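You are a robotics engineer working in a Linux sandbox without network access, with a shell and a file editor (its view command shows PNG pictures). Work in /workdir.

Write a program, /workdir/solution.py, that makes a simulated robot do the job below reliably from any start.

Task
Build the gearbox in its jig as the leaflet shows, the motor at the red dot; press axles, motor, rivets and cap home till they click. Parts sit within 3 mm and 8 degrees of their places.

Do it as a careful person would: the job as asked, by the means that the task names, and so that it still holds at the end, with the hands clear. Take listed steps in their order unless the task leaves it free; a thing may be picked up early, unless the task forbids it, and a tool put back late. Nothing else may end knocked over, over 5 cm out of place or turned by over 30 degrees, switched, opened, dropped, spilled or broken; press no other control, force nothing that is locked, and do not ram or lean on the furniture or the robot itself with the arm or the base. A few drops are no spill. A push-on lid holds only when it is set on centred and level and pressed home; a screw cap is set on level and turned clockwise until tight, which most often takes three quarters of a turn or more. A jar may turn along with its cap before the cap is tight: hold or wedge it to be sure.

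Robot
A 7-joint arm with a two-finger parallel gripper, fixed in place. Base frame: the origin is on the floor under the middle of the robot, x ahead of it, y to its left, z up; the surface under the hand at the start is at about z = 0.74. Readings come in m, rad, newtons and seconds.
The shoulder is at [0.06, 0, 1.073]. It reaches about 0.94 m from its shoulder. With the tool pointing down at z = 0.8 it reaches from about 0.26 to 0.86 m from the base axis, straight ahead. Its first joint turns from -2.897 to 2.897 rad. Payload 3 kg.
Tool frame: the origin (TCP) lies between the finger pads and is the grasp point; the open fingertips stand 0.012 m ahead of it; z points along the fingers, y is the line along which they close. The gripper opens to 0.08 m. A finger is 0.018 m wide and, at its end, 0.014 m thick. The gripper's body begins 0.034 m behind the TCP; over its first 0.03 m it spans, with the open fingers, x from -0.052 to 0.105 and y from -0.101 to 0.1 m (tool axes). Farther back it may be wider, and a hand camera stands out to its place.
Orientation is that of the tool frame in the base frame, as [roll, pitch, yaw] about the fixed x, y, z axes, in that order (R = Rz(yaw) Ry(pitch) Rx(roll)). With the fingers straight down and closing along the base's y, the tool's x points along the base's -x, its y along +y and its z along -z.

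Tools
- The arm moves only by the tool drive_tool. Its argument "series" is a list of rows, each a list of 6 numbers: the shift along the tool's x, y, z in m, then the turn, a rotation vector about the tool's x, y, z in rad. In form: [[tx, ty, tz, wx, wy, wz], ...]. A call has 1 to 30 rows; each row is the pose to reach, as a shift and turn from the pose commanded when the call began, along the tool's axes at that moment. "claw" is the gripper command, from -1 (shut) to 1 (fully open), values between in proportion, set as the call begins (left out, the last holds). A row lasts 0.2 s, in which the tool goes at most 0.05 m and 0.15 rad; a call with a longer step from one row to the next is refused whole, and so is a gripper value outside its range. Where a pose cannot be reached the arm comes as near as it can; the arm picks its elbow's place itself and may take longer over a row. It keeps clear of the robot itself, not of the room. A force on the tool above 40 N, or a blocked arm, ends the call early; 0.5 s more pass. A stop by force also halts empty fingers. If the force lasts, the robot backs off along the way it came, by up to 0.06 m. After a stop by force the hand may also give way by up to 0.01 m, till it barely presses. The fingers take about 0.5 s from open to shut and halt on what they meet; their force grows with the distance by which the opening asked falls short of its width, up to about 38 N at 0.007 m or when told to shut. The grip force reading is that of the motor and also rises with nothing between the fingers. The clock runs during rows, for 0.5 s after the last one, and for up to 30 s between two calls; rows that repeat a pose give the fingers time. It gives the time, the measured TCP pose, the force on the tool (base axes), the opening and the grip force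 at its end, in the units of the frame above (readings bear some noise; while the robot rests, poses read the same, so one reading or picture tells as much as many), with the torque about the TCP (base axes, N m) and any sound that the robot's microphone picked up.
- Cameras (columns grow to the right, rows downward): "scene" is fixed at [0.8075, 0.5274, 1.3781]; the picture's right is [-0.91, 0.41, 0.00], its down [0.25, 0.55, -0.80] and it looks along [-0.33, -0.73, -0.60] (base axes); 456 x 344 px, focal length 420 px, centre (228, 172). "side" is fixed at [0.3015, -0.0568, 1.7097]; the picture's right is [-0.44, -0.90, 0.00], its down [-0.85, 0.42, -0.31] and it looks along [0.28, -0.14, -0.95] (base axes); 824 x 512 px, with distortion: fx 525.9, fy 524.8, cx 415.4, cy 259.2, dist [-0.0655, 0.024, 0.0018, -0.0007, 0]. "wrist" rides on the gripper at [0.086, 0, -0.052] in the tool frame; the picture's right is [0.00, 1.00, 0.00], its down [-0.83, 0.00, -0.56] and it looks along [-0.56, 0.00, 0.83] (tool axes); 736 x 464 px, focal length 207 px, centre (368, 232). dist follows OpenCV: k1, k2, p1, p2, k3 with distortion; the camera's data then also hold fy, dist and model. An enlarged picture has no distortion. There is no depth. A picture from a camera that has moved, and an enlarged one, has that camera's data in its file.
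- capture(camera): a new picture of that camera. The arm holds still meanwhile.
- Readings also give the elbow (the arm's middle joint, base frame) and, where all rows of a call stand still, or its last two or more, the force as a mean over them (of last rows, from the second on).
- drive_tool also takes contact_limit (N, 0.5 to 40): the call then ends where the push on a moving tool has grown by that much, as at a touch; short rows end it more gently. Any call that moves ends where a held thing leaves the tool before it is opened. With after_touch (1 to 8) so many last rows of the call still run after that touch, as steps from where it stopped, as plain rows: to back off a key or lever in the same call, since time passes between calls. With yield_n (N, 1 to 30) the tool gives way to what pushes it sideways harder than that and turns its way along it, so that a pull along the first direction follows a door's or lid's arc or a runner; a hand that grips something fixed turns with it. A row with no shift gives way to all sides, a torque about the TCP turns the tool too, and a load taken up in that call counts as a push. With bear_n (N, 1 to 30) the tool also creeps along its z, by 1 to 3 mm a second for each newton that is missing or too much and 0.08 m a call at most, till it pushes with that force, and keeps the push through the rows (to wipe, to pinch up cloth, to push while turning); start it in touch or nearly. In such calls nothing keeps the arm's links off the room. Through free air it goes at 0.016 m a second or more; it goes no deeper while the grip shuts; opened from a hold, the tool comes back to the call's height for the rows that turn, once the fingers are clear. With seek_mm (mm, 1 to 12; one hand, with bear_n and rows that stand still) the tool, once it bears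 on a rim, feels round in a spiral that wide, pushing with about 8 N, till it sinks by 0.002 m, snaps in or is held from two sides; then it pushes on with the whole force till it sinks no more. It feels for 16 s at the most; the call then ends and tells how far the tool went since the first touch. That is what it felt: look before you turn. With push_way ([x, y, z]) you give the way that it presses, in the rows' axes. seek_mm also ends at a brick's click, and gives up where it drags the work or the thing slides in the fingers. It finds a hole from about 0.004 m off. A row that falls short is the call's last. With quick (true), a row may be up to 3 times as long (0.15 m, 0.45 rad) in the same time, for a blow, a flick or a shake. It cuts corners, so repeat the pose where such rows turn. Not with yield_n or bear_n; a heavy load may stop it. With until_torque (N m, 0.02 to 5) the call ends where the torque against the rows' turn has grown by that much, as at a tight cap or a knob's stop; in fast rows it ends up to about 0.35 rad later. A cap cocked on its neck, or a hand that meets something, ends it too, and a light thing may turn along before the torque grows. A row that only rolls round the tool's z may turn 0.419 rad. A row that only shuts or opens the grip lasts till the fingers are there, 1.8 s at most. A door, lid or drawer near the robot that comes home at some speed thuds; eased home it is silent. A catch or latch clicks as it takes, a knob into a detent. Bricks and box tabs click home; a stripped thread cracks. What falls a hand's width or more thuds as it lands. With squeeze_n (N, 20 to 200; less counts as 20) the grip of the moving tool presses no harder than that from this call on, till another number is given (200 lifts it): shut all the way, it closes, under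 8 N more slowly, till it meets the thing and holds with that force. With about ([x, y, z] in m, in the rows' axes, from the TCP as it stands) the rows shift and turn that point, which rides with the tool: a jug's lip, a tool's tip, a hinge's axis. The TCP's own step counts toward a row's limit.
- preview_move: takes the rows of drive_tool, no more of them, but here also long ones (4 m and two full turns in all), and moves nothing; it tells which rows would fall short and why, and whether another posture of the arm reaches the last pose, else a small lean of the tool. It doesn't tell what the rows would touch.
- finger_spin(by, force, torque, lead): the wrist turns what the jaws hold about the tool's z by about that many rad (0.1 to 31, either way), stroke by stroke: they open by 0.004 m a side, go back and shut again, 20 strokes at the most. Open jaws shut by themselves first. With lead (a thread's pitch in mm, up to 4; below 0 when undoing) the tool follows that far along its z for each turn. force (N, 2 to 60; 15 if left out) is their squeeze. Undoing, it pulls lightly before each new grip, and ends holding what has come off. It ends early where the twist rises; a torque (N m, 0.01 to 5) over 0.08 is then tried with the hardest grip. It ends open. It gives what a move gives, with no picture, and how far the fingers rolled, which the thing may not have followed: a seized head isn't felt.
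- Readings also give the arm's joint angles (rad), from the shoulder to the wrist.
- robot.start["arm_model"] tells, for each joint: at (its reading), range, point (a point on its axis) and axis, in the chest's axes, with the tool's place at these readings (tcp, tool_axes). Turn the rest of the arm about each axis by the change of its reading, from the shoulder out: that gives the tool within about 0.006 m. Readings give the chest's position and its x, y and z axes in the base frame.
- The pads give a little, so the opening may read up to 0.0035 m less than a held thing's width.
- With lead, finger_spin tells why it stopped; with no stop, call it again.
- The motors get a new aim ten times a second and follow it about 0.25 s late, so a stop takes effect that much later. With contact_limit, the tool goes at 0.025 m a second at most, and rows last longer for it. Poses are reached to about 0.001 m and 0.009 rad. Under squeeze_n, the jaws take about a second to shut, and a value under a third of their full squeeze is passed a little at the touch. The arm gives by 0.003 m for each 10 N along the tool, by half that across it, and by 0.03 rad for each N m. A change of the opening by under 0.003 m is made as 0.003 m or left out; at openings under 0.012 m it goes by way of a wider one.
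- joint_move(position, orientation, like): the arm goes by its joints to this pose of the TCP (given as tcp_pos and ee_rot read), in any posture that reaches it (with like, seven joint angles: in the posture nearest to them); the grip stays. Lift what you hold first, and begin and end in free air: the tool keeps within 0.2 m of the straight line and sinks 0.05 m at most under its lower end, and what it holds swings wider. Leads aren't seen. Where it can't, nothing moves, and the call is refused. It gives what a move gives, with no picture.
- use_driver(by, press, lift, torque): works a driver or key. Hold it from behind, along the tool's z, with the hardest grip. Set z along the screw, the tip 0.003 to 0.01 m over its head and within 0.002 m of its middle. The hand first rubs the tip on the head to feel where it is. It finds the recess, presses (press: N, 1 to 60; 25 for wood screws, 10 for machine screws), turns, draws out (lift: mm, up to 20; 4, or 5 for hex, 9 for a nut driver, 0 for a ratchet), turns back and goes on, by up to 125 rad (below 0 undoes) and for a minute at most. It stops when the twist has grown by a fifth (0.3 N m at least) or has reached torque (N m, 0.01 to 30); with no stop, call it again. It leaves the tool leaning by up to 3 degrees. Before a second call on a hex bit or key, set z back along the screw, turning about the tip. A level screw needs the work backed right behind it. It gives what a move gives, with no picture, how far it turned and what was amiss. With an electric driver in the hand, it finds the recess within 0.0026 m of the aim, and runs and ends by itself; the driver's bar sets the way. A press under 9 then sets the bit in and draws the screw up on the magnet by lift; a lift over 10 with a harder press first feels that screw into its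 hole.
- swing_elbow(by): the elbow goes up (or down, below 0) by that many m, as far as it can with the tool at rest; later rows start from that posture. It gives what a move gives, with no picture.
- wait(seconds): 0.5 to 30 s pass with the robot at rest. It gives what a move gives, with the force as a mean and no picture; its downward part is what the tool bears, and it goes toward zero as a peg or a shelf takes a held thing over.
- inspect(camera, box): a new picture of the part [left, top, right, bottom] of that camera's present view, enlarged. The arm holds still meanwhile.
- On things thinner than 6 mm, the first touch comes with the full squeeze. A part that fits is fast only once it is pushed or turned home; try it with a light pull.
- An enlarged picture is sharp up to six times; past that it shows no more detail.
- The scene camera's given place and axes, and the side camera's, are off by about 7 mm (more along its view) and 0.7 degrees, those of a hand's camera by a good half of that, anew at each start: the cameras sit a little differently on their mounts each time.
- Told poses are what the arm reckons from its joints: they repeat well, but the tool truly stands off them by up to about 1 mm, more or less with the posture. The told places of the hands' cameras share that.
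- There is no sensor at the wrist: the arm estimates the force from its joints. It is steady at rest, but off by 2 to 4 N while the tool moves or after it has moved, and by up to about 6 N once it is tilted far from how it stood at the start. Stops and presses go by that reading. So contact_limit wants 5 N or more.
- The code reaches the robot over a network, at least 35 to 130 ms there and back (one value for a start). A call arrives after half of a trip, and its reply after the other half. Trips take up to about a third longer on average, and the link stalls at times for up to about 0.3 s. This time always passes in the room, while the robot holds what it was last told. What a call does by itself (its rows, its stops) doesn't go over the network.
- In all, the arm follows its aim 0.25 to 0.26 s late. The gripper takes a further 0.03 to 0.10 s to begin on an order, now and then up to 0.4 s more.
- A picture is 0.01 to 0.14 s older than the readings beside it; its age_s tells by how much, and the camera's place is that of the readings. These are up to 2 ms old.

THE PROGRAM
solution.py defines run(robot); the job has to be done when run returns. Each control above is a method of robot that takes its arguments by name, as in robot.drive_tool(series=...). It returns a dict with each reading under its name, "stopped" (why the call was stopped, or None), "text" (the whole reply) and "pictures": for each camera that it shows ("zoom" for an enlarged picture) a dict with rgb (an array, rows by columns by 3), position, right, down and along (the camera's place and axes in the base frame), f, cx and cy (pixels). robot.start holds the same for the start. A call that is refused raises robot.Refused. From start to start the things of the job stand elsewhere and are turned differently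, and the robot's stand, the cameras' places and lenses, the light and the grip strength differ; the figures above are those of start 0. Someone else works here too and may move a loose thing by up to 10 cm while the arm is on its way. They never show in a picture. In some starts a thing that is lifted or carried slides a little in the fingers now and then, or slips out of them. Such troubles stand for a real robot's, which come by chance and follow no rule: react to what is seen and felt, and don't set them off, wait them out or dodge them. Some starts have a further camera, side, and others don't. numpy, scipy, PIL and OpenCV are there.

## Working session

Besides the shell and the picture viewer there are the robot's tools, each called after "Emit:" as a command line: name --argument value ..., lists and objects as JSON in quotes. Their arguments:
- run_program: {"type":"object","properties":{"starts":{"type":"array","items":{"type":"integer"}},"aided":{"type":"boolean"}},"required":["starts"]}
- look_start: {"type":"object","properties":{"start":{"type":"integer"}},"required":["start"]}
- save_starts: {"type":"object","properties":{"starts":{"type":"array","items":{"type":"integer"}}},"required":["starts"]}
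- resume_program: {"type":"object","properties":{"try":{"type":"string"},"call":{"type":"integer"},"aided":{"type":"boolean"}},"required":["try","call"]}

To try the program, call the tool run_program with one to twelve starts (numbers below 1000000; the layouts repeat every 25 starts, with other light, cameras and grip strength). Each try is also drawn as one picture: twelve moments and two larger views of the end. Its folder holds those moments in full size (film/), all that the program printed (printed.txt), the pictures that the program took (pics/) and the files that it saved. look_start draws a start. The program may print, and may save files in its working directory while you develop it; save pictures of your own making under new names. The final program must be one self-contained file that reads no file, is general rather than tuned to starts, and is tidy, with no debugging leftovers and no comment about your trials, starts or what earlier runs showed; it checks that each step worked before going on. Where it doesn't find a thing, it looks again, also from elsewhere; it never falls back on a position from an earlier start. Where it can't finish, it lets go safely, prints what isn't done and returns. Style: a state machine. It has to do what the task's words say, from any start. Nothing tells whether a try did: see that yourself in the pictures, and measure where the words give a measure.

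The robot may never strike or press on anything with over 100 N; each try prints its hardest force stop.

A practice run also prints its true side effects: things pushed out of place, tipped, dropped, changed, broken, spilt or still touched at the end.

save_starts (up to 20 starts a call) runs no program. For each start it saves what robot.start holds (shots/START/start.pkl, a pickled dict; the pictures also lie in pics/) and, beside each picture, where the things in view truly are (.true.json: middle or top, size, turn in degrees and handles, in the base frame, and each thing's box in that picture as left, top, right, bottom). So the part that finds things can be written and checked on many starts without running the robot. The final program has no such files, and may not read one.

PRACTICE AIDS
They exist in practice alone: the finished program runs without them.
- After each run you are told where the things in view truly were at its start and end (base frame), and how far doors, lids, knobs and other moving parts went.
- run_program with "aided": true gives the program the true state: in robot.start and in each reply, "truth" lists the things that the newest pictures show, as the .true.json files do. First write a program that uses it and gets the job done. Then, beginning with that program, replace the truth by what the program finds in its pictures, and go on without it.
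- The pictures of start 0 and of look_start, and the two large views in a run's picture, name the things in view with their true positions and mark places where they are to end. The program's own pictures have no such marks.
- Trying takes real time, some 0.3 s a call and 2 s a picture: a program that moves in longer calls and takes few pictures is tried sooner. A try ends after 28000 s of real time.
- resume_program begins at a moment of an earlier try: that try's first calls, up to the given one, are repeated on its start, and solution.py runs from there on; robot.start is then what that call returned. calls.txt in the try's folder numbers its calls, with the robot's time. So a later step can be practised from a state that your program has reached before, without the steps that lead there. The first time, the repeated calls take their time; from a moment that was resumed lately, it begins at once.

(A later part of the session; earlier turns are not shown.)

```bash
cd /workdir && cat src/h_find.py src/i_bench.py
```

```text
# ---------------------------------------------------------------- finding large things

FIELD = (-560, 360), (-520, 260)        # the part of the bench that is searched, in mm from the board


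def grid(T, xs, ys, cell, z=0.0):
    """Points over a rectangle that is given in mm in the frame T."""
    x, y = np.meshgrid(np.arange(*xs, cell), np.arange(*ys, cell))
    return apply(T, np.dstack([x, y, 0 * x + z]) * MM)


def shares(views, masks, points):
    """In what share of the views that show them the points lie in the masks."""
    total, count = 0.0, 0.01
    for view, mask in zip(views, masks):
        pixels = view.project(points)
        shown = view.holds(pixels)
        total, count = total + shown * sample(mask.astype(np.float32), pixels), count + shown
    return (total / count).astype(np.float32)


def best_rectangle(inside, around, halves, cell, step):
    """Where a rectangle best fills one map and is framed by another: score, row and column, angle."""
    reach = int((math.hypot(*halves) + 30) / cell)
    x, y = np.meshgrid(*[np.arange(-reach, reach + 1) * cell] * 2)
    best = (-np.inf,)
    for angle in np.arange(0, 180, step) * DEG:
        outside = np.maximum(np.abs(x * math.cos(angle) + y * math.sin(angle)) - halves[0],
                             np.abs(y * math.cos(angle) - x * math.sin(angle)) - halves[1])
        score = sum(cv2.filter2D(values, -1, (kernel / kernel.sum()).astype(np.float32), borderType=cv2.BORDER_CONSTANT)
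                    for values, kernel in ((inside, outside < 0), (around, (outside > 0) & (outside < 20))))
        best = max(best, (float(score.max()), np.unravel_index(score.argmax(), score.shape), angle))
    return best


def spot_board(views, frame, xs, ys, cell, step):
    """The beige board on its green mat, with its y pointing away from the robot: a score up to 2 and a pose."""
    points = grid(frame, xs, ys, cell, 4)
    colours = [chroma(view.rgb) for view in views]
    beige = shares(views, [(r > -0.03) & (r < 0.3) & (b > -0.5) & (b < -0.12) & (v > 60) for r, b, v in colours], points)
    mat = shares(views, [(r < -0.45) & (b > -0.35) & (b < 0.15) for r, b, _ in colours], points)
    score, index, angle = best_rectangle(1.2 * beige, 0.8 * (mat - beige), (155, 85), cell, step)
    x, y, _ = points[index]
    angle += heading(frame)
    return score, flat_pose(x, y, TABLE, angle + math.pi * (np.cross(direction(angle), (x, y, 0))[2] < 0))


def spot_slab(kind, views, board, others):
    """The jig, the case or the plate: the share of its edges that were met, and its pose."""
    level, rise = {JIG: (8, 0), CASE: (8, 0), PLATE: (12, 9)}[kind]
    points = grid(board, *FIELD, 3, level)
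    inside = shares(views, [evidence(view, kind.shape.colours[0], others).clip(0) for view in views], points)
    _, index, angle = best_rectangle(inside, -inside, kind.shape.corners.max(0)[:2] / MM, 3, 4)
    fits = []
    for turn in (0, math.pi):
        T = flat_pose(*points[index][:2], board[2, 3] + rise * MM, heading(board) + angle + turn)
        T, _ = fit_pose(views, kind, T, (6, 6, 6, 0.01, 0.01, 5), (4, 2.5, 1.5))
        lean = 0.01 if kind is JIG else 3
        T, met = fit_pose(views, kind, T, (2, 2, 2, lean, lean, 2), (1.5, 1, 0.6, 0.4))
        dot = shares(views, [view.mask("red") for view in views], at(T, *RED_DOT)[None, None]).item() if kind is JIG else 0
        fits.append((met + dot, met, T))
    return max(fits, key=first)[1:]


class Clutter:
    """How high everything stands that is not of the kit: the wall, the leaflet, jars and other jigs."""
    CELL = 4

    def __init__(self, views, board, things, least):
        """What is narrower than least (mm) and not known is left out: it may be a part."""
        self.board = board
        points = grid(board, *FIELD, self.CELL)
        y = apply(inv(board), points)[..., 1] / MM
        blocks = [block for thing in things for block in thing.blocks]
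        mats = [cv2.medianBlur(view.mask("mat"), 3) for view in views]
        ground = [mat + view.covered(blocks, 4) > 0 for mat, view in zip(mats, views)]
        seen = cv2.erode(np.uint8(shares(views, [np.ones_like(mat) for mat in mats], points) > 0.5), disc(4))
        last_seen = np.maximum.accumulate(seen * np.arange(len(seen))[:, None])
        free = np.take_along_axis(shares(views, ground, points), last_seen, 0)
        blocked = cv2.morphologyEx(np.uint8(free < 0.15), cv2.MORPH_OPEN, disc(2))
        blocked *= cv2.dilate(cv2.morphologyEx(blocked, cv2.MORPH_OPEN, disc(least / self.CELL / 2)), disc(6))
        heights = blocked * 120.0
        for z in range(114, 0, -6):
            heights[(blocked > 0) & (shares(views, ground, points + EZ * z * MM) > 0.15)] = z
        whole = cv2.morphologyEx(blocked, cv2.MORPH_CLOSE, disc(3))
        broad = cv2.dilate(cv2.morphologyEx(whole, cv2.MORPH_OPEN, disc(11)), disc(6)) * blocked
        leaning = np.cumsum(broad * (y > -100), axis=0) * self.CELL / math.tan(LEAFLET_LEAN)
        heights = np.where(broad, np.where(y > 85, np.minimum(leaning + 4, 400), 20), heights)
        outline = np.zeros_like(blocked)
        fill_hull(outline, np.argwhere(cv2.erode(np.uint8(shares(views, mats, points) > 0.6), disc(2)))[:, ::-1])
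        nearest = ndimage.distance_transform_edt(1 - outline, return_distances=False, return_indices=True)
        rows, columns = np.indices(outline.shape) - nearest
        wall = broad * (columns > np.maximum(0.5 * np.abs(rows), 1))
        heights[cv2.morphologyEx(wall, cv2.MORPH_OPEN, disc(3)) > 0] = 400
        self.heights = (heights * MM).astype(np.float32)

    def cells(self, points):
        return (apply(inv(self.board), points)[..., :2] / MM - (FIELD[0][0], FIELD[1][0])) / self.CELL

    def at(self, points):
        cells = self.cells(points).astype(np.float32)
        return cv2.remap(self.heights, cells[..., 0], cells[..., 1], cv2.INTER_NEAREST, borderMode=cv2.BORDER_REPLICATE)

    def near(self, point):
        return self.at(point + circle(12)[None] * 12 * MM).any()

    def mark(self, view):
        """Tells a view which of its pixels show clutter, where a part is unlikely."""
        pixels = np.dstack(np.meshgrid(*[np.arange(1.5, size, 4) for size in view.size]))
        hit = sum(self.at(view.on_level(pixels, self.board[2, 3] + z)) > z for z in np.arange(0, 50, 8) * MM)
        view.weight = 1 - 0.65 * np.float32(cv2.resize(cv2.dilate(np.uint8(hit), disc(2)), view.size) > 0)
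        return view


# ---------------------------------------------------------------- finding small parts

PATCH = 96


def evidence(view, colours, others, centre=None):
    """1 where a view shows the colours and -1 where not; 0 where other things explain either."""
    blocks = [pair for thing in others for pair in zip(thing.blocks, thing.kind.shape.colours)]
    blocks.sort(key=lambda pair: pair[0][:, 2].max())
    alike = view.covered([block for block, _ in blocks], 2, [bool(set(shown) & set(colours)) for _, shown in blocks])
    before = [block for block, _ in blocks if centre is not None and block[:, 2].max() > centre[2] - 3 * MM
              and np.linalg.norm((block - view.eye)[:, :2], axis=1).min() < distance(centre[:2], view.eye[:2])]
    hand = view.covered([apply(T, block) for shape, T in view.hand if shape is FINGER for block in shape.blocks], 2)
    mask = view.thin[0] if "thin" in colours else view.mask(*colours)
    shown = mask * ~alike
    if "thin" in colours:
        mask = np.maximum(mask, view.thin[1])
        shown = np.maximum(shown, view.thin[1] * (1 - view.mask("dark")) * ~view.outlined(others, 1.3 * MM))
    return (shown * view.weight - (1 - mask) * ~view.covered(before)) * ~hand


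class Patch:
    """A small square of a view round a place, in which poses of a part are scored by its colours and edges."""

    def __init__(self, view, kind, centre, reach, others):
        self.view, self.kind, self.centre = view, kind, centre
        self.cell = (2 * (kind.radius + reach) + 6 * MM) / PATCH
        self.scale = (centre - view.eye) @ view.pose[:3, 2] / (view.f * self.cell)
        self.origin = view.project(centre) - PATCH / 2 / self.scale
        self.paints = sorted(set(kind.shape.colours) - {MIRROR}) + [MIRROR]
        layers = []
        for colours in self.paints[:-1]:
            shown = self.cut(evidence(view, colours, others, centre))
            layers += [shown, np.maximum(shown, 0)]
        level = np.log(self.cut(view.light, cv2.BORDER_REPLICATE) + 0.004)
        dx, dy = (cv2.Sobel(level, -1, *order) / 8 for order in ((1, 0), (0, 1)))
        power = (dx ** 2 + dy ** 2).sum(2)
        weight = 1 / (power + 0.002 + 4 * np.percentile(power, 30))
        layers += [cv2.GaussianBlur(part.sum(2) * weight, (0, 0), 0.8) for part in (dx ** 2 - dy ** 2, 2 * dx * dy)]
        self.layers = np.array(layers, np.float32)
        self.spectra = fft.rfft2(self.layers)

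    def cut(self, image, border=cv2.BORDER_CONSTANT):
        if self.scale < 0.7:
            image = cv2.blur(image, (2 * int(0.5 / self.scale) + 1,) * 2)
        warp = np.column_stack([np.eye(2), -self.origin]) * self.scale
        return cv2.warpAffine(image, warp, (PATCH, PATCH), borderMode=border)

    def pixels(self, points):
        return (self.view.project(points) - self.origin) * self.scale

    def kernels(self, T):
        shape = self.kind.shape
        drawn = np.zeros((PATCH, PATCH), np.uint8)
        blocks = [(apply(T, block), colours) for block, colours in zip(shape.blocks, shape.colours)]
        for block, colours in sorted(blocks, key=lambda b: -distance(b[0].mean(0), self.view.eye)):
            fill_hull(drawn, self.pixels(block), 1 + self.paints.index(colours))
        if self.kind.glint and abs(T[2, 2]) < 0.75:
            x, half, *ends = self.kind.glint
            streak = [at(pose(T[:3, 3], frame_along(T[:3, 2], EZ)), x, side * half, z) for side in SIDES for z in ends]
            fill_hull(drawn, self.pixels(streak), 1 + self.paints.index(shape.colours[0]))
        weights = np.array([(drawn == i).sum() for i in range(1, len(self.paints))]) ** 0.5
        kernels = []
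        for i, weight in enumerate(weights):
            inside = (drawn == i + 1).astype(np.uint8)
            rim = (cv2.dilate(inside, disc(3 * MM / self.cell)) - inside) * (drawn != len(self.paints))
            share = weight / max(weights.sum(), 1)
            kernels += [inside * share / max(inside.sum(), 1), rim * -0.8 * share / max(rim.sum(), 1)]
        _, pixels, normals = seen_edges(self.view, shape, T, hand=False)
        cells = np.round((pixels - self.origin) * self.scale).astype(int).clip(0, PATCH - 1) @ (1, PATCH)
        for part in (normals[:, 0] ** 2 - normals[:, 1] ** 2, 2 * normals[:, 0] * normals[:, 1]):
            kernels.append(np.bincount(cells, part, PATCH ** 2).reshape(PATCH, PATCH) / (len(cells) + 1))
        return np.array(kernels, np.float32)

    def colour_score(self, T):
        return float((self.kernels(T) * self.layers)[:-2].sum())

    def shifts(self, points):
        """For places of the part's middle, the indices into what scores() gives."""
        return np.round(self.pixels(points) - PATCH / 2).astype(int) % PATCH @ (1, PATCH)

    def scores(self, T):
        return fft.irfft2((self.spectra * fft.rfft2(self.kernels(T)).conj()).sum(0), (PATCH, PATCH)).ravel()


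def attitudes(kind, leaning):
    """Turns in which a part may rest, each with a penalty for being unusual."""
    for tilt in np.arange(0, 91 if kind.flips or kind.shelf and not leaning else 181, 15 if kind is AXLE else 22.5 if leaning else 90):
        count = max(round((48 if kind is AXLE else 16 if tilt != 90 else 24) * math.sin(tilt * DEG)), 1 if kind.round else 12)
        rolls = (0, 30, 90, 150) if leaning and not kind.round and 0 < tilt < 180 else (0,)
        for turn, roll in itertools.product(np.arange(count) * 2 * math.pi / count, rolls):
            if turn < math.pi or not (kind.flips and tilt == 90):
                yield rot(EZ * turn) @ rot(EY * tilt * DEG) @ rot(EZ * roll * DEG), 0.04 * ((tilt % 90 != 0) + (roll != 0) + (tilt > 100))


def about_middle(kind, middle, R):
    return pose(middle - R[:, 2] * kind.height / 2 * MM, R)


def neighbours(kind, T):
    """Poses near to one, which a fit may have taken for it."""
    middle, axes = at(T, z=kind.height / 2), frame_along(T[:3, 2], -EZ)
    for side, axis in itertools.product(SIDES, axes.T):
        yield moved(T, side * axis * 2.5 * MM)
    turns = [axes[:, 0] * 15, axes[:, 1] * 20] + [axes[:, 2] * roll for roll in (18, 40, 80) if not kind.round]
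    for side, turn in itertools.product(SIDES, turns):
        yield about_middle(kind, middle, rot(side * turn * DEG) @ T[:3, :3])


def identify(kind, centre, views, others, floor, expected=None, close=True):
    """How a small part rests near a place: a score up to 1, and its pose."""
    reach = 12 * MM + 0.4 * kind.radius if close else 6 * MM + 0.7 * kind.radius
    others = [thing for thing in others if thing.kind.length or thing.kind is BOARD or thing.kind is JIG
              or distance(thing.middle, centre) < 0.1]
    patches = [Patch(view, kind, centre, reach, others) for view in views]
    steps = np.arange(-reach, reach, patches[0].cell * 1.5)
    places = centre + np.stack(np.meshgrid(steps, steps, steps), -1).reshape(-1, 3)
    places = places[np.linalg.norm(places - centre, axis=1) < reach]
    shifts = [patch.shifts(places) for patch in patches]
    guesses = []
    for R, penalty in attitudes(kind, close):
        T = about_middle(kind, centre, R)
        score = sum(patch.scores(T)[index] for patch, index in zip(patches, shifts)) / len(patches) - penalty
        score -= places[:, 2] < centre[2] + floor - apply(T, kind.shape.corners)[:, 2].min() - 3 * MM
        guesses.append((score.max(), about_middle(kind, places[score.argmax()], R)))
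    guesses.sort(key=lambda guess: -guess[0])
    if not close:
        return guesses[0][0] / 1.6, guesses[0][1]
    starts = [] if expected is None else [expected]
    for _, T in guesses:
        if all(angle_between(T[:3, 2], other[:3, 2]) > 20 * DEG or other is expected for other in starts):
            starts.append(T)
    solids = [thing.solid for thing in others]

    def fitted(T, lean=12.0, bonus=0.0):
        streak = int(kind is AXLE and abs(T[2, 2]) < 0.75)
        spread = np.array((2, 2, 2, lean, lean, 12)) / (1 + streak)
        T, met = fit_pose(views, kind, T, spread, (1.2, 0.8, 0.5, 0.35, 0.25)[streak:], solids)
        by_edges, by_colours = (0.35, 0.65) if streak else (0.75, 0) if kind is AXLE else (0.6, 0.4)
        return by_edges * met + by_colours * np.mean([patch.colour_score(T) for patch in patches]) + bonus, T

    best, before = max(map(fitted, starts[:4]), key=first), 0.0
    if best[0] < 0.75:
        best = max(best, *map(fitted, starts[4:10]), key=first)
    while max(before + 0.015, 0.3) < best[0] < 0.75:
        before, best = best[0], max(best, *map(fitted, neighbours(kind, best[1])), key=first)
    plumb = settled(kind, best[1], 15)
< truncated lines 264-401 >
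... def carries(self, part, slack, but=None):
        """Whether the bench or a known thing lies close under a part."""
        corners = np.vstack(part.blocks)
        low, high = corners.min(0) - slack, corners.max(0) + slack
        blocks = [block for thing in self.things(but) for block in thing.blocks]
        return low[2] < self.floor or any((block.max(0) > low).all() and (block.min(0) < high).all() for block in blocks)

    def seat(self, step):
        return self.jig.pose @ pose(np.add(step.seat, (0, 0, JIG_TOP)) * MM)

    def register(self, views, fixture):
        """What makes told poses true near the jig or the board, in the posture of these views."""
        whole = near = fixture.kind.shape
        if fixture is self.jig and self.built:
            near = Shape()
            for step in self.built:
                near.include(step.kind.shape, np.add(step.seat, (0, 0, JIG_TOP)), rims=not step.kind.toothed)
            whole = Shape().include(near).include(whole)
        solids = [part.solid for part in self.loose if distance(part.middle, fixture.middle) < 0.2]

        def error(x):
            return fixture.pose @ flat_pose(*x) @ inv(fixture.pose)

        x = np.zeros(4)
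        for shape, spread, widths in ((whole, (1.5, 1.5, 0.5, 0.3), (2, 1.3, 0.8, 0.5)),
                                      (near, (0.4, 0.4, 0.1, 0.3), (0.5, 0.35, 0.25))):
            x, met = fit_edges(lambda x: [(v, shape, fixture.pose, solids, error(x) @ v.pose) for v in views],
                               x, np.array(spread) * (MM, MM, MM, DEG), widths)
        return error(x) if met > 0.25 else np.eye(4), met

    def on_jig(self, part):
        return (np.abs(apply(inv(self.jig.pose), part.middle)[:2]) < np.array([76, 42]) * MM + min(part.kind.radius, 0.03) / 2).all()

    def undo(self, step):
        """Counts a step as not done, and with it those whose parts keep the hand from its part."""
        for later in STEPS[STEPS.index(step):]:
            on_its_axis = later.seat[:2] == step.seat[:2] and later.kind is not GEAR
            covers = later.seat[0] >= step.seat[0] if step.kind is GEAR else on_its_axis
            if (covers or later.kind is PLATE) and later in self.built:
                self.loose.append(self.built.pop(later))

    def relief(self, things, centre, half, cell, margins):
        origin = centre[:2] - half * MM
        points = grid(flat_pose(*origin, 0, 0), (0, 2 * half), (0, 2 * half), cell)
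        heights = np.zeros(points.shape[:2], np.float32)
        for block in sorted((block for thing in things for block in thing.blocks), key=lambda b: b[:, 2].max()):
            fill_hull(heights, (block[:, :2] - origin) / (cell * MM), float(block[:, 2].max()))
        return Relief(np.maximum(heights, self.clutter.at(points) + np.float32(self.floor)), origin, cell * MM, margins)

    def overview(self, but=None):
        return self.relief(self.things(but), at(self.board.pose, -100, -130), 640, 4, (6, 14))

    def site(self, centre, part, lying_there=True, reach=50):
        guards = [Thing(GUARD, axle.pose) for step, axle in self.built.items()
                  if step.kind is AXLE and distance(axle.middle[:2], centre[:2]) > 12 * MM]
        near = self.relief(self.things(part) + guards, centre, reach + part.kind.radius / MM, 0.5, (0.6, 1.5, 3))
        return Site(self.joints, near, self.overview(None if lying_there else part), self.failed)

    def free_spot(self, part=None):
        """An open place on the mat that the arm reaches with ease, away from where a part lies now."""
        relief = self.overview()
        heights = relief.maps[0]
        room = cv2.distanceTransform(np.uint8(heights < self.floor + MM), cv2.DIST_L2, 5) * relief.cell
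        points = np.dstack([*np.meshgrid(*[o + np.arange(len(heights)) * relief.cell for o in relief.origin]), 0 * heights + self.floor])
        reach = np.linalg.norm((points - self.joints.shoulder)[..., :2], axis=2)
        wanted = 0.085 + (part.kind.radius if part else 0) / 2
        score = np.minimum(room, wanted) - np.maximum(np.abs(reach - 0.52) - 0.06, 0)
        score -= 0.03 * np.linalg.norm(points - self.jig.pose[:3, 3], axis=2)
        return points[np.unravel_index(score.argmax(), score.shape)]

    def open_goal(self, name, part, turns, costs, lifts=(0.5,)):
        """Poses on a free spot, for some turns of the part."""
        spot, rows = self.free_spot(part), []
        for (R, cost), lift in itertools.product(zip(turns, costs), lifts):
            T = about_middle(part.kind, spot, R)
            rise = self.floor + lift * MM - apply(T, part.kind.shape.corners)[:, 2].min()
            rows.append((moved(T, EZ * rise), cost + 0.15 * lift))
        return Goal(name, pose(spot), 0.0, *map(np.array, zip(*rows)))

    def goals(self, part, step, used):
        """Where a part may go next, best first: its seat, or a place from which that is easier to reach."""
        kind, tilt = part.kind, tilt_of(part.pose)
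        tilt = min(tilt, math.pi - tilt) if kind.flips else tilt
        if step:
            cost = 5.0 * (tilt > 25 * DEG and kind not in (RIVET, MOTOR) and used["upright"] + used["holder"] < 3)
            yield guided_goal("seat", kind, self.seat(step), step.entry, step.lifts, cost)
        if kind in HOLDERS:
            yield from self.holder_goals(part, 3.0 + 3 * used["holder"])
        else:
            for share, cost in ((0, 3.0), (0.3, 3.5), (0.6, 5.0), (0.9, 7.0)):
                if not share or share * kind.tipping < tilt and not kind.length:
                    yield self.tilted_goal("upright", part, share * kind.tipping, cost + 3 * used["upright"])
        if not kind.length and kind is not GEAR and tilt > 40 * DEG:
            for angle, cost in ((90, 5.0), (105, 6.0)) if tilt > 140 * DEG else ((90, 9.0),):
                yield self.tilted_goal("lying", part, angle * DEG, cost + 4 * used["lying"])

    def holder_goals(self, part, cost):
        """The free holders of a part's kind that are nearest to the jig."""
        places, height, entry = HOLDERS[part.kind]
        seats = [self.board.pose @ pose(np.r_[place, height] * MM) for place in places]
        seats = [T for T in seats if all(distance(other.middle[:2], T[:2, 3]) > 0.012 + other.kind.radius / 2
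                                         for other in self.loose if not other.kind.length)]
        for T in sorted(seats, key=lambda T: distance(T[:3, 3], self.jig.pose[:3, 3]))[:2]:
            yield guided_goal("holder", replace(part.kind, flats=False), T, entry, (0, 2, 4), cost)

    def tilted_goal(self, name, part, tilt, cost):
        """A free spot, with the part tilted by an angle; a lying part is best left across the arm's reach."""
        outward = direction(self.joints.bearing(self.free_spot(part)))
        ends = [T[:3, :3] for T in alike_poses(part.kind, np.eye(4), 1)][::1 + (part.kind is MOTOR)]
        turns = [rot(EZ * angle * DEG) @ rot(EY * side * tilt) @ end
                 for angle in range(0, 360, 30 if tilt else 15) for side in (SIDES if tilt else (1,)) for end in ends]
        costs = [cost + 3 * abs(R[:, 2] @ outward) * (name == "lying") for R in turns]
        return self.open_goal(name, part, turns, costs, (0.5, 4, 12, 28) if tilt else (0.5, 3))

    def plan(self, part, step, used):
        """The next move for a part, or None where the hand has no room to take it."""
        site = self.site(part.middle, part)
        ways, best = [grasps for grasps in ways_to_take(part.kind, part.pose, site) if grasps], None
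        for goal in self.goals(part, step, used) if ways else ():
            if not best or goal.costs.min() + min(grasps[0].cost for grasps in ways) < best.cost:
                best = self.plan_onward(part, ways, goal, best)
        for slant in (0, 8, -8, 15, -15, 20, -20):
            if not best and slant == 8 and self.reach(part) > FAR - 0.05:
                best = self.plan_rake(part)
            if not best or best.cost > 16 and not slant:
                ways += rough_ways(part.kind, part.pose, site, slant)
                best = self.plan_onward(part, ways, self.aside_goal(part, 11.0 + 6 * used["aside"]), best)
        return best

    def reach(self, part):
        return distance(part.middle[:2], self.joints.shoulder[:2])

    def holds_on(self, part, shift=np.zeros(3)):
        """In how many ways the hand has room to take a part squarely where it lies, or some way from there."""
        return sum(map(len, ways_to_take(part.kind, moved(part.pose, shift), self.site(part.middle + shift, part))))

    def cornered(self, part):
        return self.reach(part) > FAR or not self.holds_on(part)

    def loose_plate(self):
        return next((part for part in self.loose if part.kind is PLATE), None)

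    def rake_goals(self, part, plate, end, stuck):
        """One end of the plate slopes down behind a part and draws it toward the robot, best to where it can be taken.

        In the big hole the part follows the plate; at a plain edge it mostly goes the way that the edge faces.
        """
        corners, inward = np.vstack(part.blocks), -direction(self.joints.bearing(part.middle))
        drawn = [thing for thing in self.loose if thing is plate or distance(thing.middle, part.middle) < 0.06]
        before, after = (self.relief(things, part.middle, 220, 1, (2,))
                         for things in (self.things(part), [thing for thing in self.things() if thing not in drawn]))
        outline = np.array([(x, y, 0) for x in range(-68, 69, 4) for y in range(-27, 28, 6)]) * MM
        yaws = [yaw for yaw in np.arange(0, 360, 5) * DEG if direction(yaw) @ inward > 0.5]
        rows = []
        for yaw, slope, offset in itertools.product(yaws, (22, 28, 35, 42, 50), (0, -4, 4, -12, 12)):
            back, caught = direction(yaw), end < 0 and abs(offset) < 5
            foot = part.middle + back * (((corners - part.middle) @ back).min() - 4 * MM) + np.cross(EZ, back) * offset * MM
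            foot[2] = corners[:, 2].min() + 1.5 * MM
            T = pose(foot, rot(EZ * yaw) @ rot(-EY * slope * DEG)) @ flat_pose(68 * MM, 0, 0, math.pi * (end > 0))
            for swerve in np.arange(-30, 31, 10) * DEG:
                way, course = direction(yaw + swerve), direction(yaw + swerve * (1 if caught else 0.3))
                lead = np.ptp(corners[:, 2]) / math.tan(slope * DEG) / (way @ back)
                if before.room(apply(T, outline) - way * lead)[0] < 0:
                    continue
                steps = np.arange(-lead, RAKE, 4 * MM)[:, None, None]
                free = np.minimum(after.room(apply(T, outline) + steps * way)[0],
                                  after.room(corners + 1.5 * MM * EZ + (steps + lead / 2).clip(0) * course)[0]) > 0
                drag = steps[np.argmin(np.r_[free, False]) - 1].item()
                if drag > 20 * MM and free[0]:
                    cost = 6 * (1 - course @ inward) + 4 * (1 - drag / RAKE) + ((slope - 40) / 15) ** 2 + abs(offset) / 8
                    cost += (1 if caught else 3) * (0.5 + (swerve / 0.5) ** 2) + stuck(*np.round(course * drag / (8 * MM)))
                    rows.append((moved(T, -way * lead), cost, moved(T, way * drag)))
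        rows.sort(key=second)
        return [Goal("rake", part.pose, 0.0, *map(np.array, zip(*rows[i:i + 200]))) for i in range(0, len(rows), 200)]

    def plan_rake(self, part):
        """How to take the plate, as long as it is loose, and draw a small part out of its corner with it."""
        plate, best = self.loose_plate(), None
        if not plate or part.kind.length:
            return None
        ways, site = list(ways_to_take(PLATE, plate.pose, self.site(plate.middle, plate))), self.site(part.middle, plate, False, 160)
        stuck = cache(lambda *cell: 7 / (1 + self.holds_on(part, np.array(cell) * 8 * MM) / 15))
        for end in SIDES:
            far_holds = [[grasp for grasp in way if end * (inv(grasp.part) @ grasp.tool)[0, 3] < -20 * MM] for way in ways]
            for goal in self.rake_goals(part, plate, end, stuck):
                best = cheapest_move(far_holds, goal, site, best)
        return best

    def aside_goal(self, part, cost=0.0):
        """A free spot, with the part leaning as it does now."""
        turns = [rot(EZ * angle * DEG) @ part.pose[:3, :3] for angle in range(0, 360, 15)]
        return self.open_goal("aside", part, turns, [cost] * len(turns), (1.5, 10, 20, 35))

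    def plan_onward(self, part, ways, goal, best=None):
        site = self.site(goal.seat[:3, 3], part, False, 50 if goal.ends is None else 160)
        return cheapest_move(ways, goal, site, best)

    def plan_push(self, part, step):
        """An upright grasp with which to bring home a part that is in its guide already."""
        seat = self.seat(step)
        up = EZ * max(part.middle[2] - at(seat, z=part.kind.height / 2)[2], 0.0)
        home = moved(part.pose, -up)
        grasps = [grasp for way in ways_to_take(part.kind, home, self.site(part.middle, part)) for grasp in way]
        best = min(grasps, key=lambda grasp: grasp.cost + 4 * tilt_of(grasp.tool @ UPSIDE_DOWN), default=None)
        return best and replace(best, tool=moved(best.tool, up), part=moved(best.part, up), spot=best.part,
                                goal=Goal("home", best.part, step.entry * MM, None, None))

    def look_poses(self, part, eyes, avoid):
        """Two poses of the tool, turned alike, from which the camera sees a part well."""
        centre, scale = part.middle, 1.6 if part.kind.length else 1.0
        bearing = self.joints.bearing(centre)
        pairs, costs = [], []
        for yaw, lean, (x, z, cost) in itertools.product(np.arange(12) * 30 * DEG + bearing, (0, 15, 30), LOOKS):
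            R = tool_axes(yaw, direction(bearing - math.pi / 2) * lean * DEG)
            pairs.append([pose(centre - R @ (x, 45 * side, z) * MM * scale, R) for side in SIDES])
            cost += 2 * abs(R[:, 1] @ part.pose[:3, 2]) * (part.kind is AXLE)
            costs.append(cost + sum(max(0.0, 1.2 - distance(eyes.camera(pairs[-1][0])[:3, 3], old) / 0.1) for old in avoid))
        pairs = np.array(pairs)
        costs = costs + Site(self.joints, None, self.overview(), self.failed).rate(pairs, finger_points(0, 80), aloft=True).mean(1)
        points = apply(part.pose, part.kind.shape.corners[::3]) * 0.8 + centre * 0.2
        others = [thing for thing in self.things(part) if distance(thing.middle, centre) < thing.kind.radius + 0.05]
        best = np.argsort(costs)[:40]
        for i in best:
            for T in pairs[i]:
                eye = eyes.camera(T)[:3, 3]
                costs[i] += 2 * np.mean(sum(thing.hides(points, eye) for thing in others) > 0)
        i = min(best, key=lambda i: costs[i])
        return list(pairs[i]) if np.isfinite(costs[i]) else []


# Where a part may lie in the tool's x and z (mm) to be looked at, and what each choice costs.
LOOKS = ((45, 75, 0.1), (10, 80, 0.0), (-35, 85, 0.6), (-80, 110, 1.5))
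```

```bash
cd /workdir && cat src/a_head.py src/d_view.py
```

```text
"""Builds the note feed gearbox in its jig, in the order of the leaflet."""
import itertools
import math
import re
from collections import Counter
from dataclasses import dataclass, replace
from enum import Enum, auto
from functools import cache, cached_property
from operator import itemgetter

import cv2
import numpy as np
from scipy import fft, ndimage
from scipy.spatial.transform import Rotation

MM = 1e-3
DEG = math.pi / 180
EX, EY, EZ = np.eye(3)
first, second = itemgetter(0), itemgetter(1)


# ---------------------------------------------------------------- poses

def unit(v):
    v = np.asarray(v, float)
    return v / (np.linalg.norm(v, axis=-1, keepdims=True) + 1e-12)


def rot(vec):
    return cv2.Rodrigues(np.asarray(vec, float))[0]


def rotvec(R):
    return Rotation.from_matrix(R[:3, :3]).as_rotvec()


def pose(p=(0, 0, 0), R=None):
    T = np.eye(4)
    T[:3, 3] = p
    if R is not None:
        T[:3, :3] = R
    return T


def flat_pose(x, y, z, yaw):
    return pose((x, y, z), rot(EZ * yaw))


def inv(T):
    return pose(-T[:3, :3].T @ T[:3, 3], T[:3, :3].T)


def apply(T, points):
    return np.asarray(points, float) @ T[:3, :3].T + T[:3, 3]


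def at(T, x=0.0, y=0.0, z=0.0):
    """The place of a point that is given in mm in the frame T."""
    return apply(T, np.array([x, y, z]) * MM)


def moved(T, shift):
    return pose(T[:3, 3] + shift, T[:3, :3])


def nudged(T, step):
    """T shifted by step[:3] and turned by step[3:] about its origin, in the parent's axes."""
    return pose(T[:3, 3] + step[:3], rot(step[3:]) @ T[:3, :3])


def line_between(a, b, step, turn=0.14):
    """Poses on the straight way from a to b, no farther apart than a step (m) and a turn (rad)."""
    change = np.r_[b[:3, 3] - a[:3, 3], rotvec(b @ inv(a))]
    count = max(1, math.ceil(np.linalg.norm(change[:3]) / step), math.ceil(np.linalg.norm(change[3:]) / turn))
    return [nudged(a, change * (i + 1) / count) for i in range(count)]


def heading(T):
    return math.atan2(T[1, 0], T[0, 0])


def wrap(angle):
    return (angle + math.pi) % (2 * math.pi) - math.pi


def direction(angle):
    return np.array([math.cos(angle), math.sin(angle), 0.0])


def angle_between(a, b):
    return math.acos(np.clip(np.dot(unit(a), unit(b)), -1, 1))


def frame_along(z, x=None):
    """Axes whose z is given and whose x lies as near to the given one as it can."""
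    z = unit(z)
    if x is None or np.linalg.norm(np.cross(z, unit(x))) < 1e-3:
        x = EX if abs(z[0]) < 0.8 else EY
    y = unit(np.cross(z, x))
    return np.column_stack([np.cross(y, z), y, z])


def distance(a, b):
    return float(np.linalg.norm(np.asarray(a) - np.asarray(b)))


# ---------------------------------------------------------------- pictures and model fitting

# The usual ln(red / green), ln(blue / green) and brightness of each colour, then how widely each varies.
COLOURS = (
    ("mat", -0.83, -0.10, 65, 0.22, 0.13, 0.55),
    ("mat", -0.42, -0.10, 75, 0.13, 0.08, 0.40),
    ("beige", 0.11, -0.26, 130, 0.07, 0.08, 0.42),
    ("beige", 0.15, -0.32, 55, 0.08, 0.09, 0.35),
    ("pale", 0.02, -0.08, 160, 0.07, 0.07, 0.40),
    ("dark", 0.0, -0.03, 38, 0.15, 0.11, 0.42),
    ("sky", -0.27, 0.11, 144, 0.08, 0.07, 0.35),
    ("orange", 0.73, -1.15, 170, 0.17, 0.35, 0.50),
    ("red", 1.15, -0.10, 150, 0.35, 0.17, 0.50),
    ("yellow", 0.18, -1.35, 165, 0.09, 0.35, 0.45),
    ("brass", 0.25, -0.75, 140, 0.08, 0.20, 0.50),
    ("blue", -0.55, 0.59, 130, 0.20, 0.18, 0.50),
    ("green", -0.88, -0.68, 95, 0.25, 0.16, 0.45))
BOARD_RGB = (160, 144, 113)
TABLE = 0.74


def chroma(rgb):
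    """Logarithms of red and of blue over green, and the brightness."""
    logs = np.log(rgb.astype(np.float32) + 4)
    return logs[..., 0] - logs[..., 1], logs[..., 2] - logs[..., 1], rgb.max(-1)


def fill_hull(image, pixels, value=1):
    outline = cv2.convexHull(np.round(np.clip(pixels, -1e4, 1e4) * 16).astype(np.int32))
    cv2.fillConvexPoly(image, outline, value, shift=4)


def disc(radius):
    return cv2.getStructuringElement(cv2.MORPH_ELLIPSE, (2 * round(radius) + 1,) * 2)


class View:
    """One picture with the camera that took it."""

    def __init__(self, picture):
        self.rgb = picture["rgb"]
        self.size = self.rgb.shape[1::-1]
        self.f = picture["f"]
        self.centre = np.array([picture["cx"], picture["cy"]]) - 0.5
        axes = np.column_stack([picture["right"], picture["down"], picture["along"]])
        self.told = pose(picture["position"], Rotation.from_matrix(axes).as_matrix())
        self.pose = self.told
        self.hand = []
        self.gains = np.ones(3, np.float32)
        self.weight = np.float32(1)     # how much each pixel counts in the search for parts

    @cached_property
    def light(self):
        return cv2.GaussianBlur((self.rgb.astype(np.float32) / 255) ** 2.2, (0, 0), 0.7)

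    @cached_property
    def labels(self):
        red, blue, bright = chroma(cv2.GaussianBlur(self.rgb.astype(np.float32), (0, 0), 0.9) * self.gains)
        level = np.log(bright + 1)
        return np.argmin([((red - r) / dr) ** 2 + ((blue - b) / db) ** 2 + ((level - math.log(v)) / dv) ** 2
                          + 2 * math.log(dr * db * dv) for _, r, b, v, dr, db, dv in COLOURS], 0).astype(np.uint8)

    @cached_property
    def thin(self):
        """Where something as thin as an axle shows: as a pale streak, and in whatever colour it mirrors."""
        width = self.f * 3 * MM * -self.pose[2, 2] / (self.eye[2] - TABLE)
        level = np.uint8(70 * np.log(cv2.GaussianBlur(self.rgb.astype(np.float32), (0, 0), width / 12) / 8 + 1))
        contrast = cv2.absdiff(level, cv2.medianBlur(level, 2 * round(2 * width) + 1)).max(2)
        contrast = np.float32(cv2.morphologyEx(contrast, cv2.MORPH_CLOSE, disc(width / 4)))
        streak = cv2.morphologyEx(self.mask("pale"), cv2.MORPH_TOPHAT, np.ones((round(2 * width),) * 2))
        return streak, np.clip(contrast / 10 - 0.6, 0, 1)

    def mask(self, *colours):
        return np.array([row[0] in colours for row in COLOURS], np.float32)[self.labels]

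    def covered(self, blocks, grow=1, counted=itertools.repeat(True)):
        """Which pixels some convex blocks cover; one that is not counted hides those before it in the list."""
        image = np.zeros(self.size[::-1], np.uint8)
        for block, value in zip(blocks, counted):
            if ((block - self.eye) @ self.pose[:3, 2]).min() > 5 * MM:
                fill_hull(image, self.project(block), int(value))
        return cv2.dilate(image, disc(grow)) > 0

    def outlined(self, things, margin):
        """Which pixels lie within a margin (m) of the edges of some things."""
        image = np.zeros(self.size[::-1], np.uint8)
        for thing in things:
            covers = [other.solid for other in things if other.kind.length and other is not thing]
            points, pixels, _ = seen_edges(self, *thing.solid, covers, hand=False)
            for pixel, far in zip(pixels.round().astype(int), np.linalg.norm(apply(thing.pose, points) - self.eye, axis=1)):
                cv2.circle(image, pixel, round(self.f * margin / far + 0.5), 1, -1)
        return image > 0

    @property
    def eye(self):
        return self.pose[:3, 3]

    def pixels(self, in_camera):
        return self.f * in_camera[..., :2] / np.maximum(in_camera[..., 2:], 1e-4) + self.centre

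    def project(self, points):
        return self.pixels(apply(inv(self.pose), points))

    def rays(self, pixels):
        flat = (np.asarray(pixels, float) - self.centre) / self.f
        return np.concatenate([flat, np.ones_like(flat[..., :1])], -1) @ self.pose[:3, :3].T

    def on_level(self, pixels, z):
        rays = self.rays(pixels)
        return self.eye + rays * ((z - self.eye[2]) / np.minimum(rays[..., 2:], -1e-3))

    def holds(self, pixels, margin=2):
        return ((pixels > margin) & (pixels < np.array(self.size) - 1 - margin)).all(-1)

    def unchanged(self, earlier, z):
        """Which pixels look as they did in an earlier view from the same place."""
        pixels = np.dstack(np.meshgrid(*map(np.arange, self.size)))
        then = sample(earlier.light, earlier.project(self.on_level(pixels, z)))
        then *= np.median(self.light[::4, ::4] / (then[::4, ::4] + 1e-4), axis=(0, 1))
        least, most = cv2.erode(then, disc(2)) / 1.25 - 0.004, cv2.dilate(then, disc(2)) * 1.25 + 0.004
        return cv2.dilate(cv2.erode(np.uint8(((self.light > least) & (self.light < most)).all(-1)), disc(5)), disc(4)) > 0


def sample(image, pixels):
    pixels = np.ascontiguousarray(pixels, np.float32)
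    return cv2.remap(image, pixels[..., 0], pixels[..., 1], cv2.INTER_LINEAR, borderMode=cv2.BORDER_REPLICATE)


def seen_edges(view, shape, T, others=(), camera=None, hand=True):
    """The edge points of a shape at T that a view shows, with their pixels and their normals there."""
    camera = view.pose if camera is None else camera
    eye = apply(inv(T), camera[:3, 3])
    points, tangents = shape.edges(eye)
    to_camera = inv(camera) @ T
    pixels = view.pixels(apply(to_camera, points))
    keep = view.holds(pixels, 4) & ~shape.hides(points, eye)
    for other, place in itertools.chain(view.hand if hand else (), others):
        relative = inv(place) @ T
        keep[keep] = ~other.hides(apply(relative, points[keep]), apply(relative, eye), 0.2 * MM)
    points, pixels = points[keep], pixels[keep]
    along = view.pixels(apply(to_camera, points + 1e-4 * tangents[keep])) - pixels
    length = np.linalg.norm(along, axis=1)
    keep = length > 0.25 * 1e-4 * view.f / np.linalg.norm(eye - points, axis=1)
    return points[keep], pixels[keep], (along / length[:, None])[keep][:, ::-1] * (1, -1)


def edge_peaks(view, pixels, normals, reach, count=4):
    """The strongest edges along each normal: their offsets in pixels, and their strengths from 0 to 1."""
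    step = max(0.5, reach / 24)
    offsets = np.arange(-math.ceil(reach / step) - 2, math.ceil(reach / step) + 3) * step
    line = pixels[:, None] + offsets[None, :, None] * normals[:, None]
    across = (normals[:, ::-1] * (1, -1))[:, None]
    colour = sum(sample(view.light, line + side * across) for side in (-2, -1, 0, 1, 2)) / 5
    colour = cv2.GaussianBlur(colour, (5, 1), 0.9)
    change = np.linalg.norm(colour[:, 2:] - colour[:, :-2], axis=2) / min(step, 1.0)
    level = colour[:, 1:-1].mean(2) + 1e-4
    relative = change / (2.2 * (level + 0.08 * level ** 0.55))
    left, middle, right = change[:, :-2], change[:, 1:-1], change[:, 2:]
    height = np.where((middle >= left) & (middle > right), relative[:, 1:-1], 0)
    best = np.argsort(-height, axis=1)[:, :count]
    left, middle, right, height = (np.take_along_axis(a, best, 1) for a in (left, middle, right, height))
    shift = 0.5 * (left - right) / np.minimum(left - 2 * middle + right, -1e-6)
    floor = 0.035 + 1.5 * np.percentile(relative, 25)
    strength = height ** 3 / (height ** 3 + floor ** 3) * (0.7 + 0.3 * height / (height.max(1, keepdims=True) + 1e-6))
    return offsets[best + 2] + np.clip(shift, -1, 1) * step, strength


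def fit_edges(scene, start, spread, widths):
    """Fits parameters so that model edges meet picture edges.

    scene(x) lists (view, shape, pose, others, camera pose); start and spread are the prior; widths are
    the search widths in mm, round by round. Returns the parameters and the share of edges that were met.
    """
    x = np.array(start, float)
    spread = np.asarray(spread, float)
    met = 0.0
    for width in widths:
        items = scene(x)
        probes = [scene(x + 1e-5 * e) for e in np.eye(len(x))]
        groups = []
        for k, (view, shape, T, others, camera) in enumerate(items):
            points, pixels, normals = seen_edges(view, shape, T, others, camera)
            if len(points) < 4:
                continue
            scale = view.f * MM / np.median(apply(inv(camera) @ T, points)[:, 2])
            sigma = max(width * scale, 1.0)
            slopes = [((view.pixels(apply(inv(p[k][4]) @ p[k][2], points)) - pixels) * normals).sum(1) / 1e-5
                      for p in probes]
            groups.append((np.column_stack(slopes), *edge_peaks(view, pixels, normals, 2.5 * sigma),
                           np.full(len(points), sigma)))
        if not groups:
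            return x, 0.0
        J, peaks, strength, sigma = (np.concatenate(g) for g in zip(*groups))
        step = np.zeros(len(x))
        for _ in range(4):
            miss = peaks - (J @ step)[:, None]
            likely = strength * np.exp(-0.5 * (miss / sigma[:, None]) ** 2)
            weights = likely / (likely.sum(1, keepdims=True) + 0.25)
            total = weights.sum(1) / sigma ** 2
            A = J.T @ (J * total[:, None]) + np.diag(spread ** -2.0)
            b = J.T @ ((weights * peaks).sum(1) / sigma ** 2) + (start - x) / spread ** 2
            step = np.linalg.solve(A, b)
        x = x + step
        met = float(likely.max(1).mean())
    return x, met


def fit_pose(views, kind, T, spread, widths, others=(), axes=np.eye(3)):
    """Fits a thing's pose; spread is the prior in mm and degrees, along and about the axes.

    How large a thing looks tells its distance only to a hundredth, so a lone camera may move along its view.
    A gear's teeth are fitted too, but how they stand is no part of its pose.
    """
    centre = at(T, z=kind.height / 2)
    spread = np.r_[np.array(spread[:3]) * MM, np.array(spread[3:]) * DEG,
                   0.01 if len(views) == 1 else 1e-6, 5 * DEG if kind.toothed else 1e-6]

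    def placed(x):
        return pose(centre + axes @ x[:3], rot(axes @ x[3:6])) @ moved(T, -centre)

    def scene(x):
        return [(v, kind.toothed or kind.shape, placed(x) @ flat_pose(0, 0, 0, x[7]), others,
                 moved(v.pose, x[6] * (centre - v.eye))) for v in views]

    x, met = max((fit_edges(scene, np.r_[np.zeros(7), phase * DEG], spread, widths)
                  for phase in np.arange(0, max(kind.pitch, 1), 3.34)), key=second)
    return placed(x), met
```

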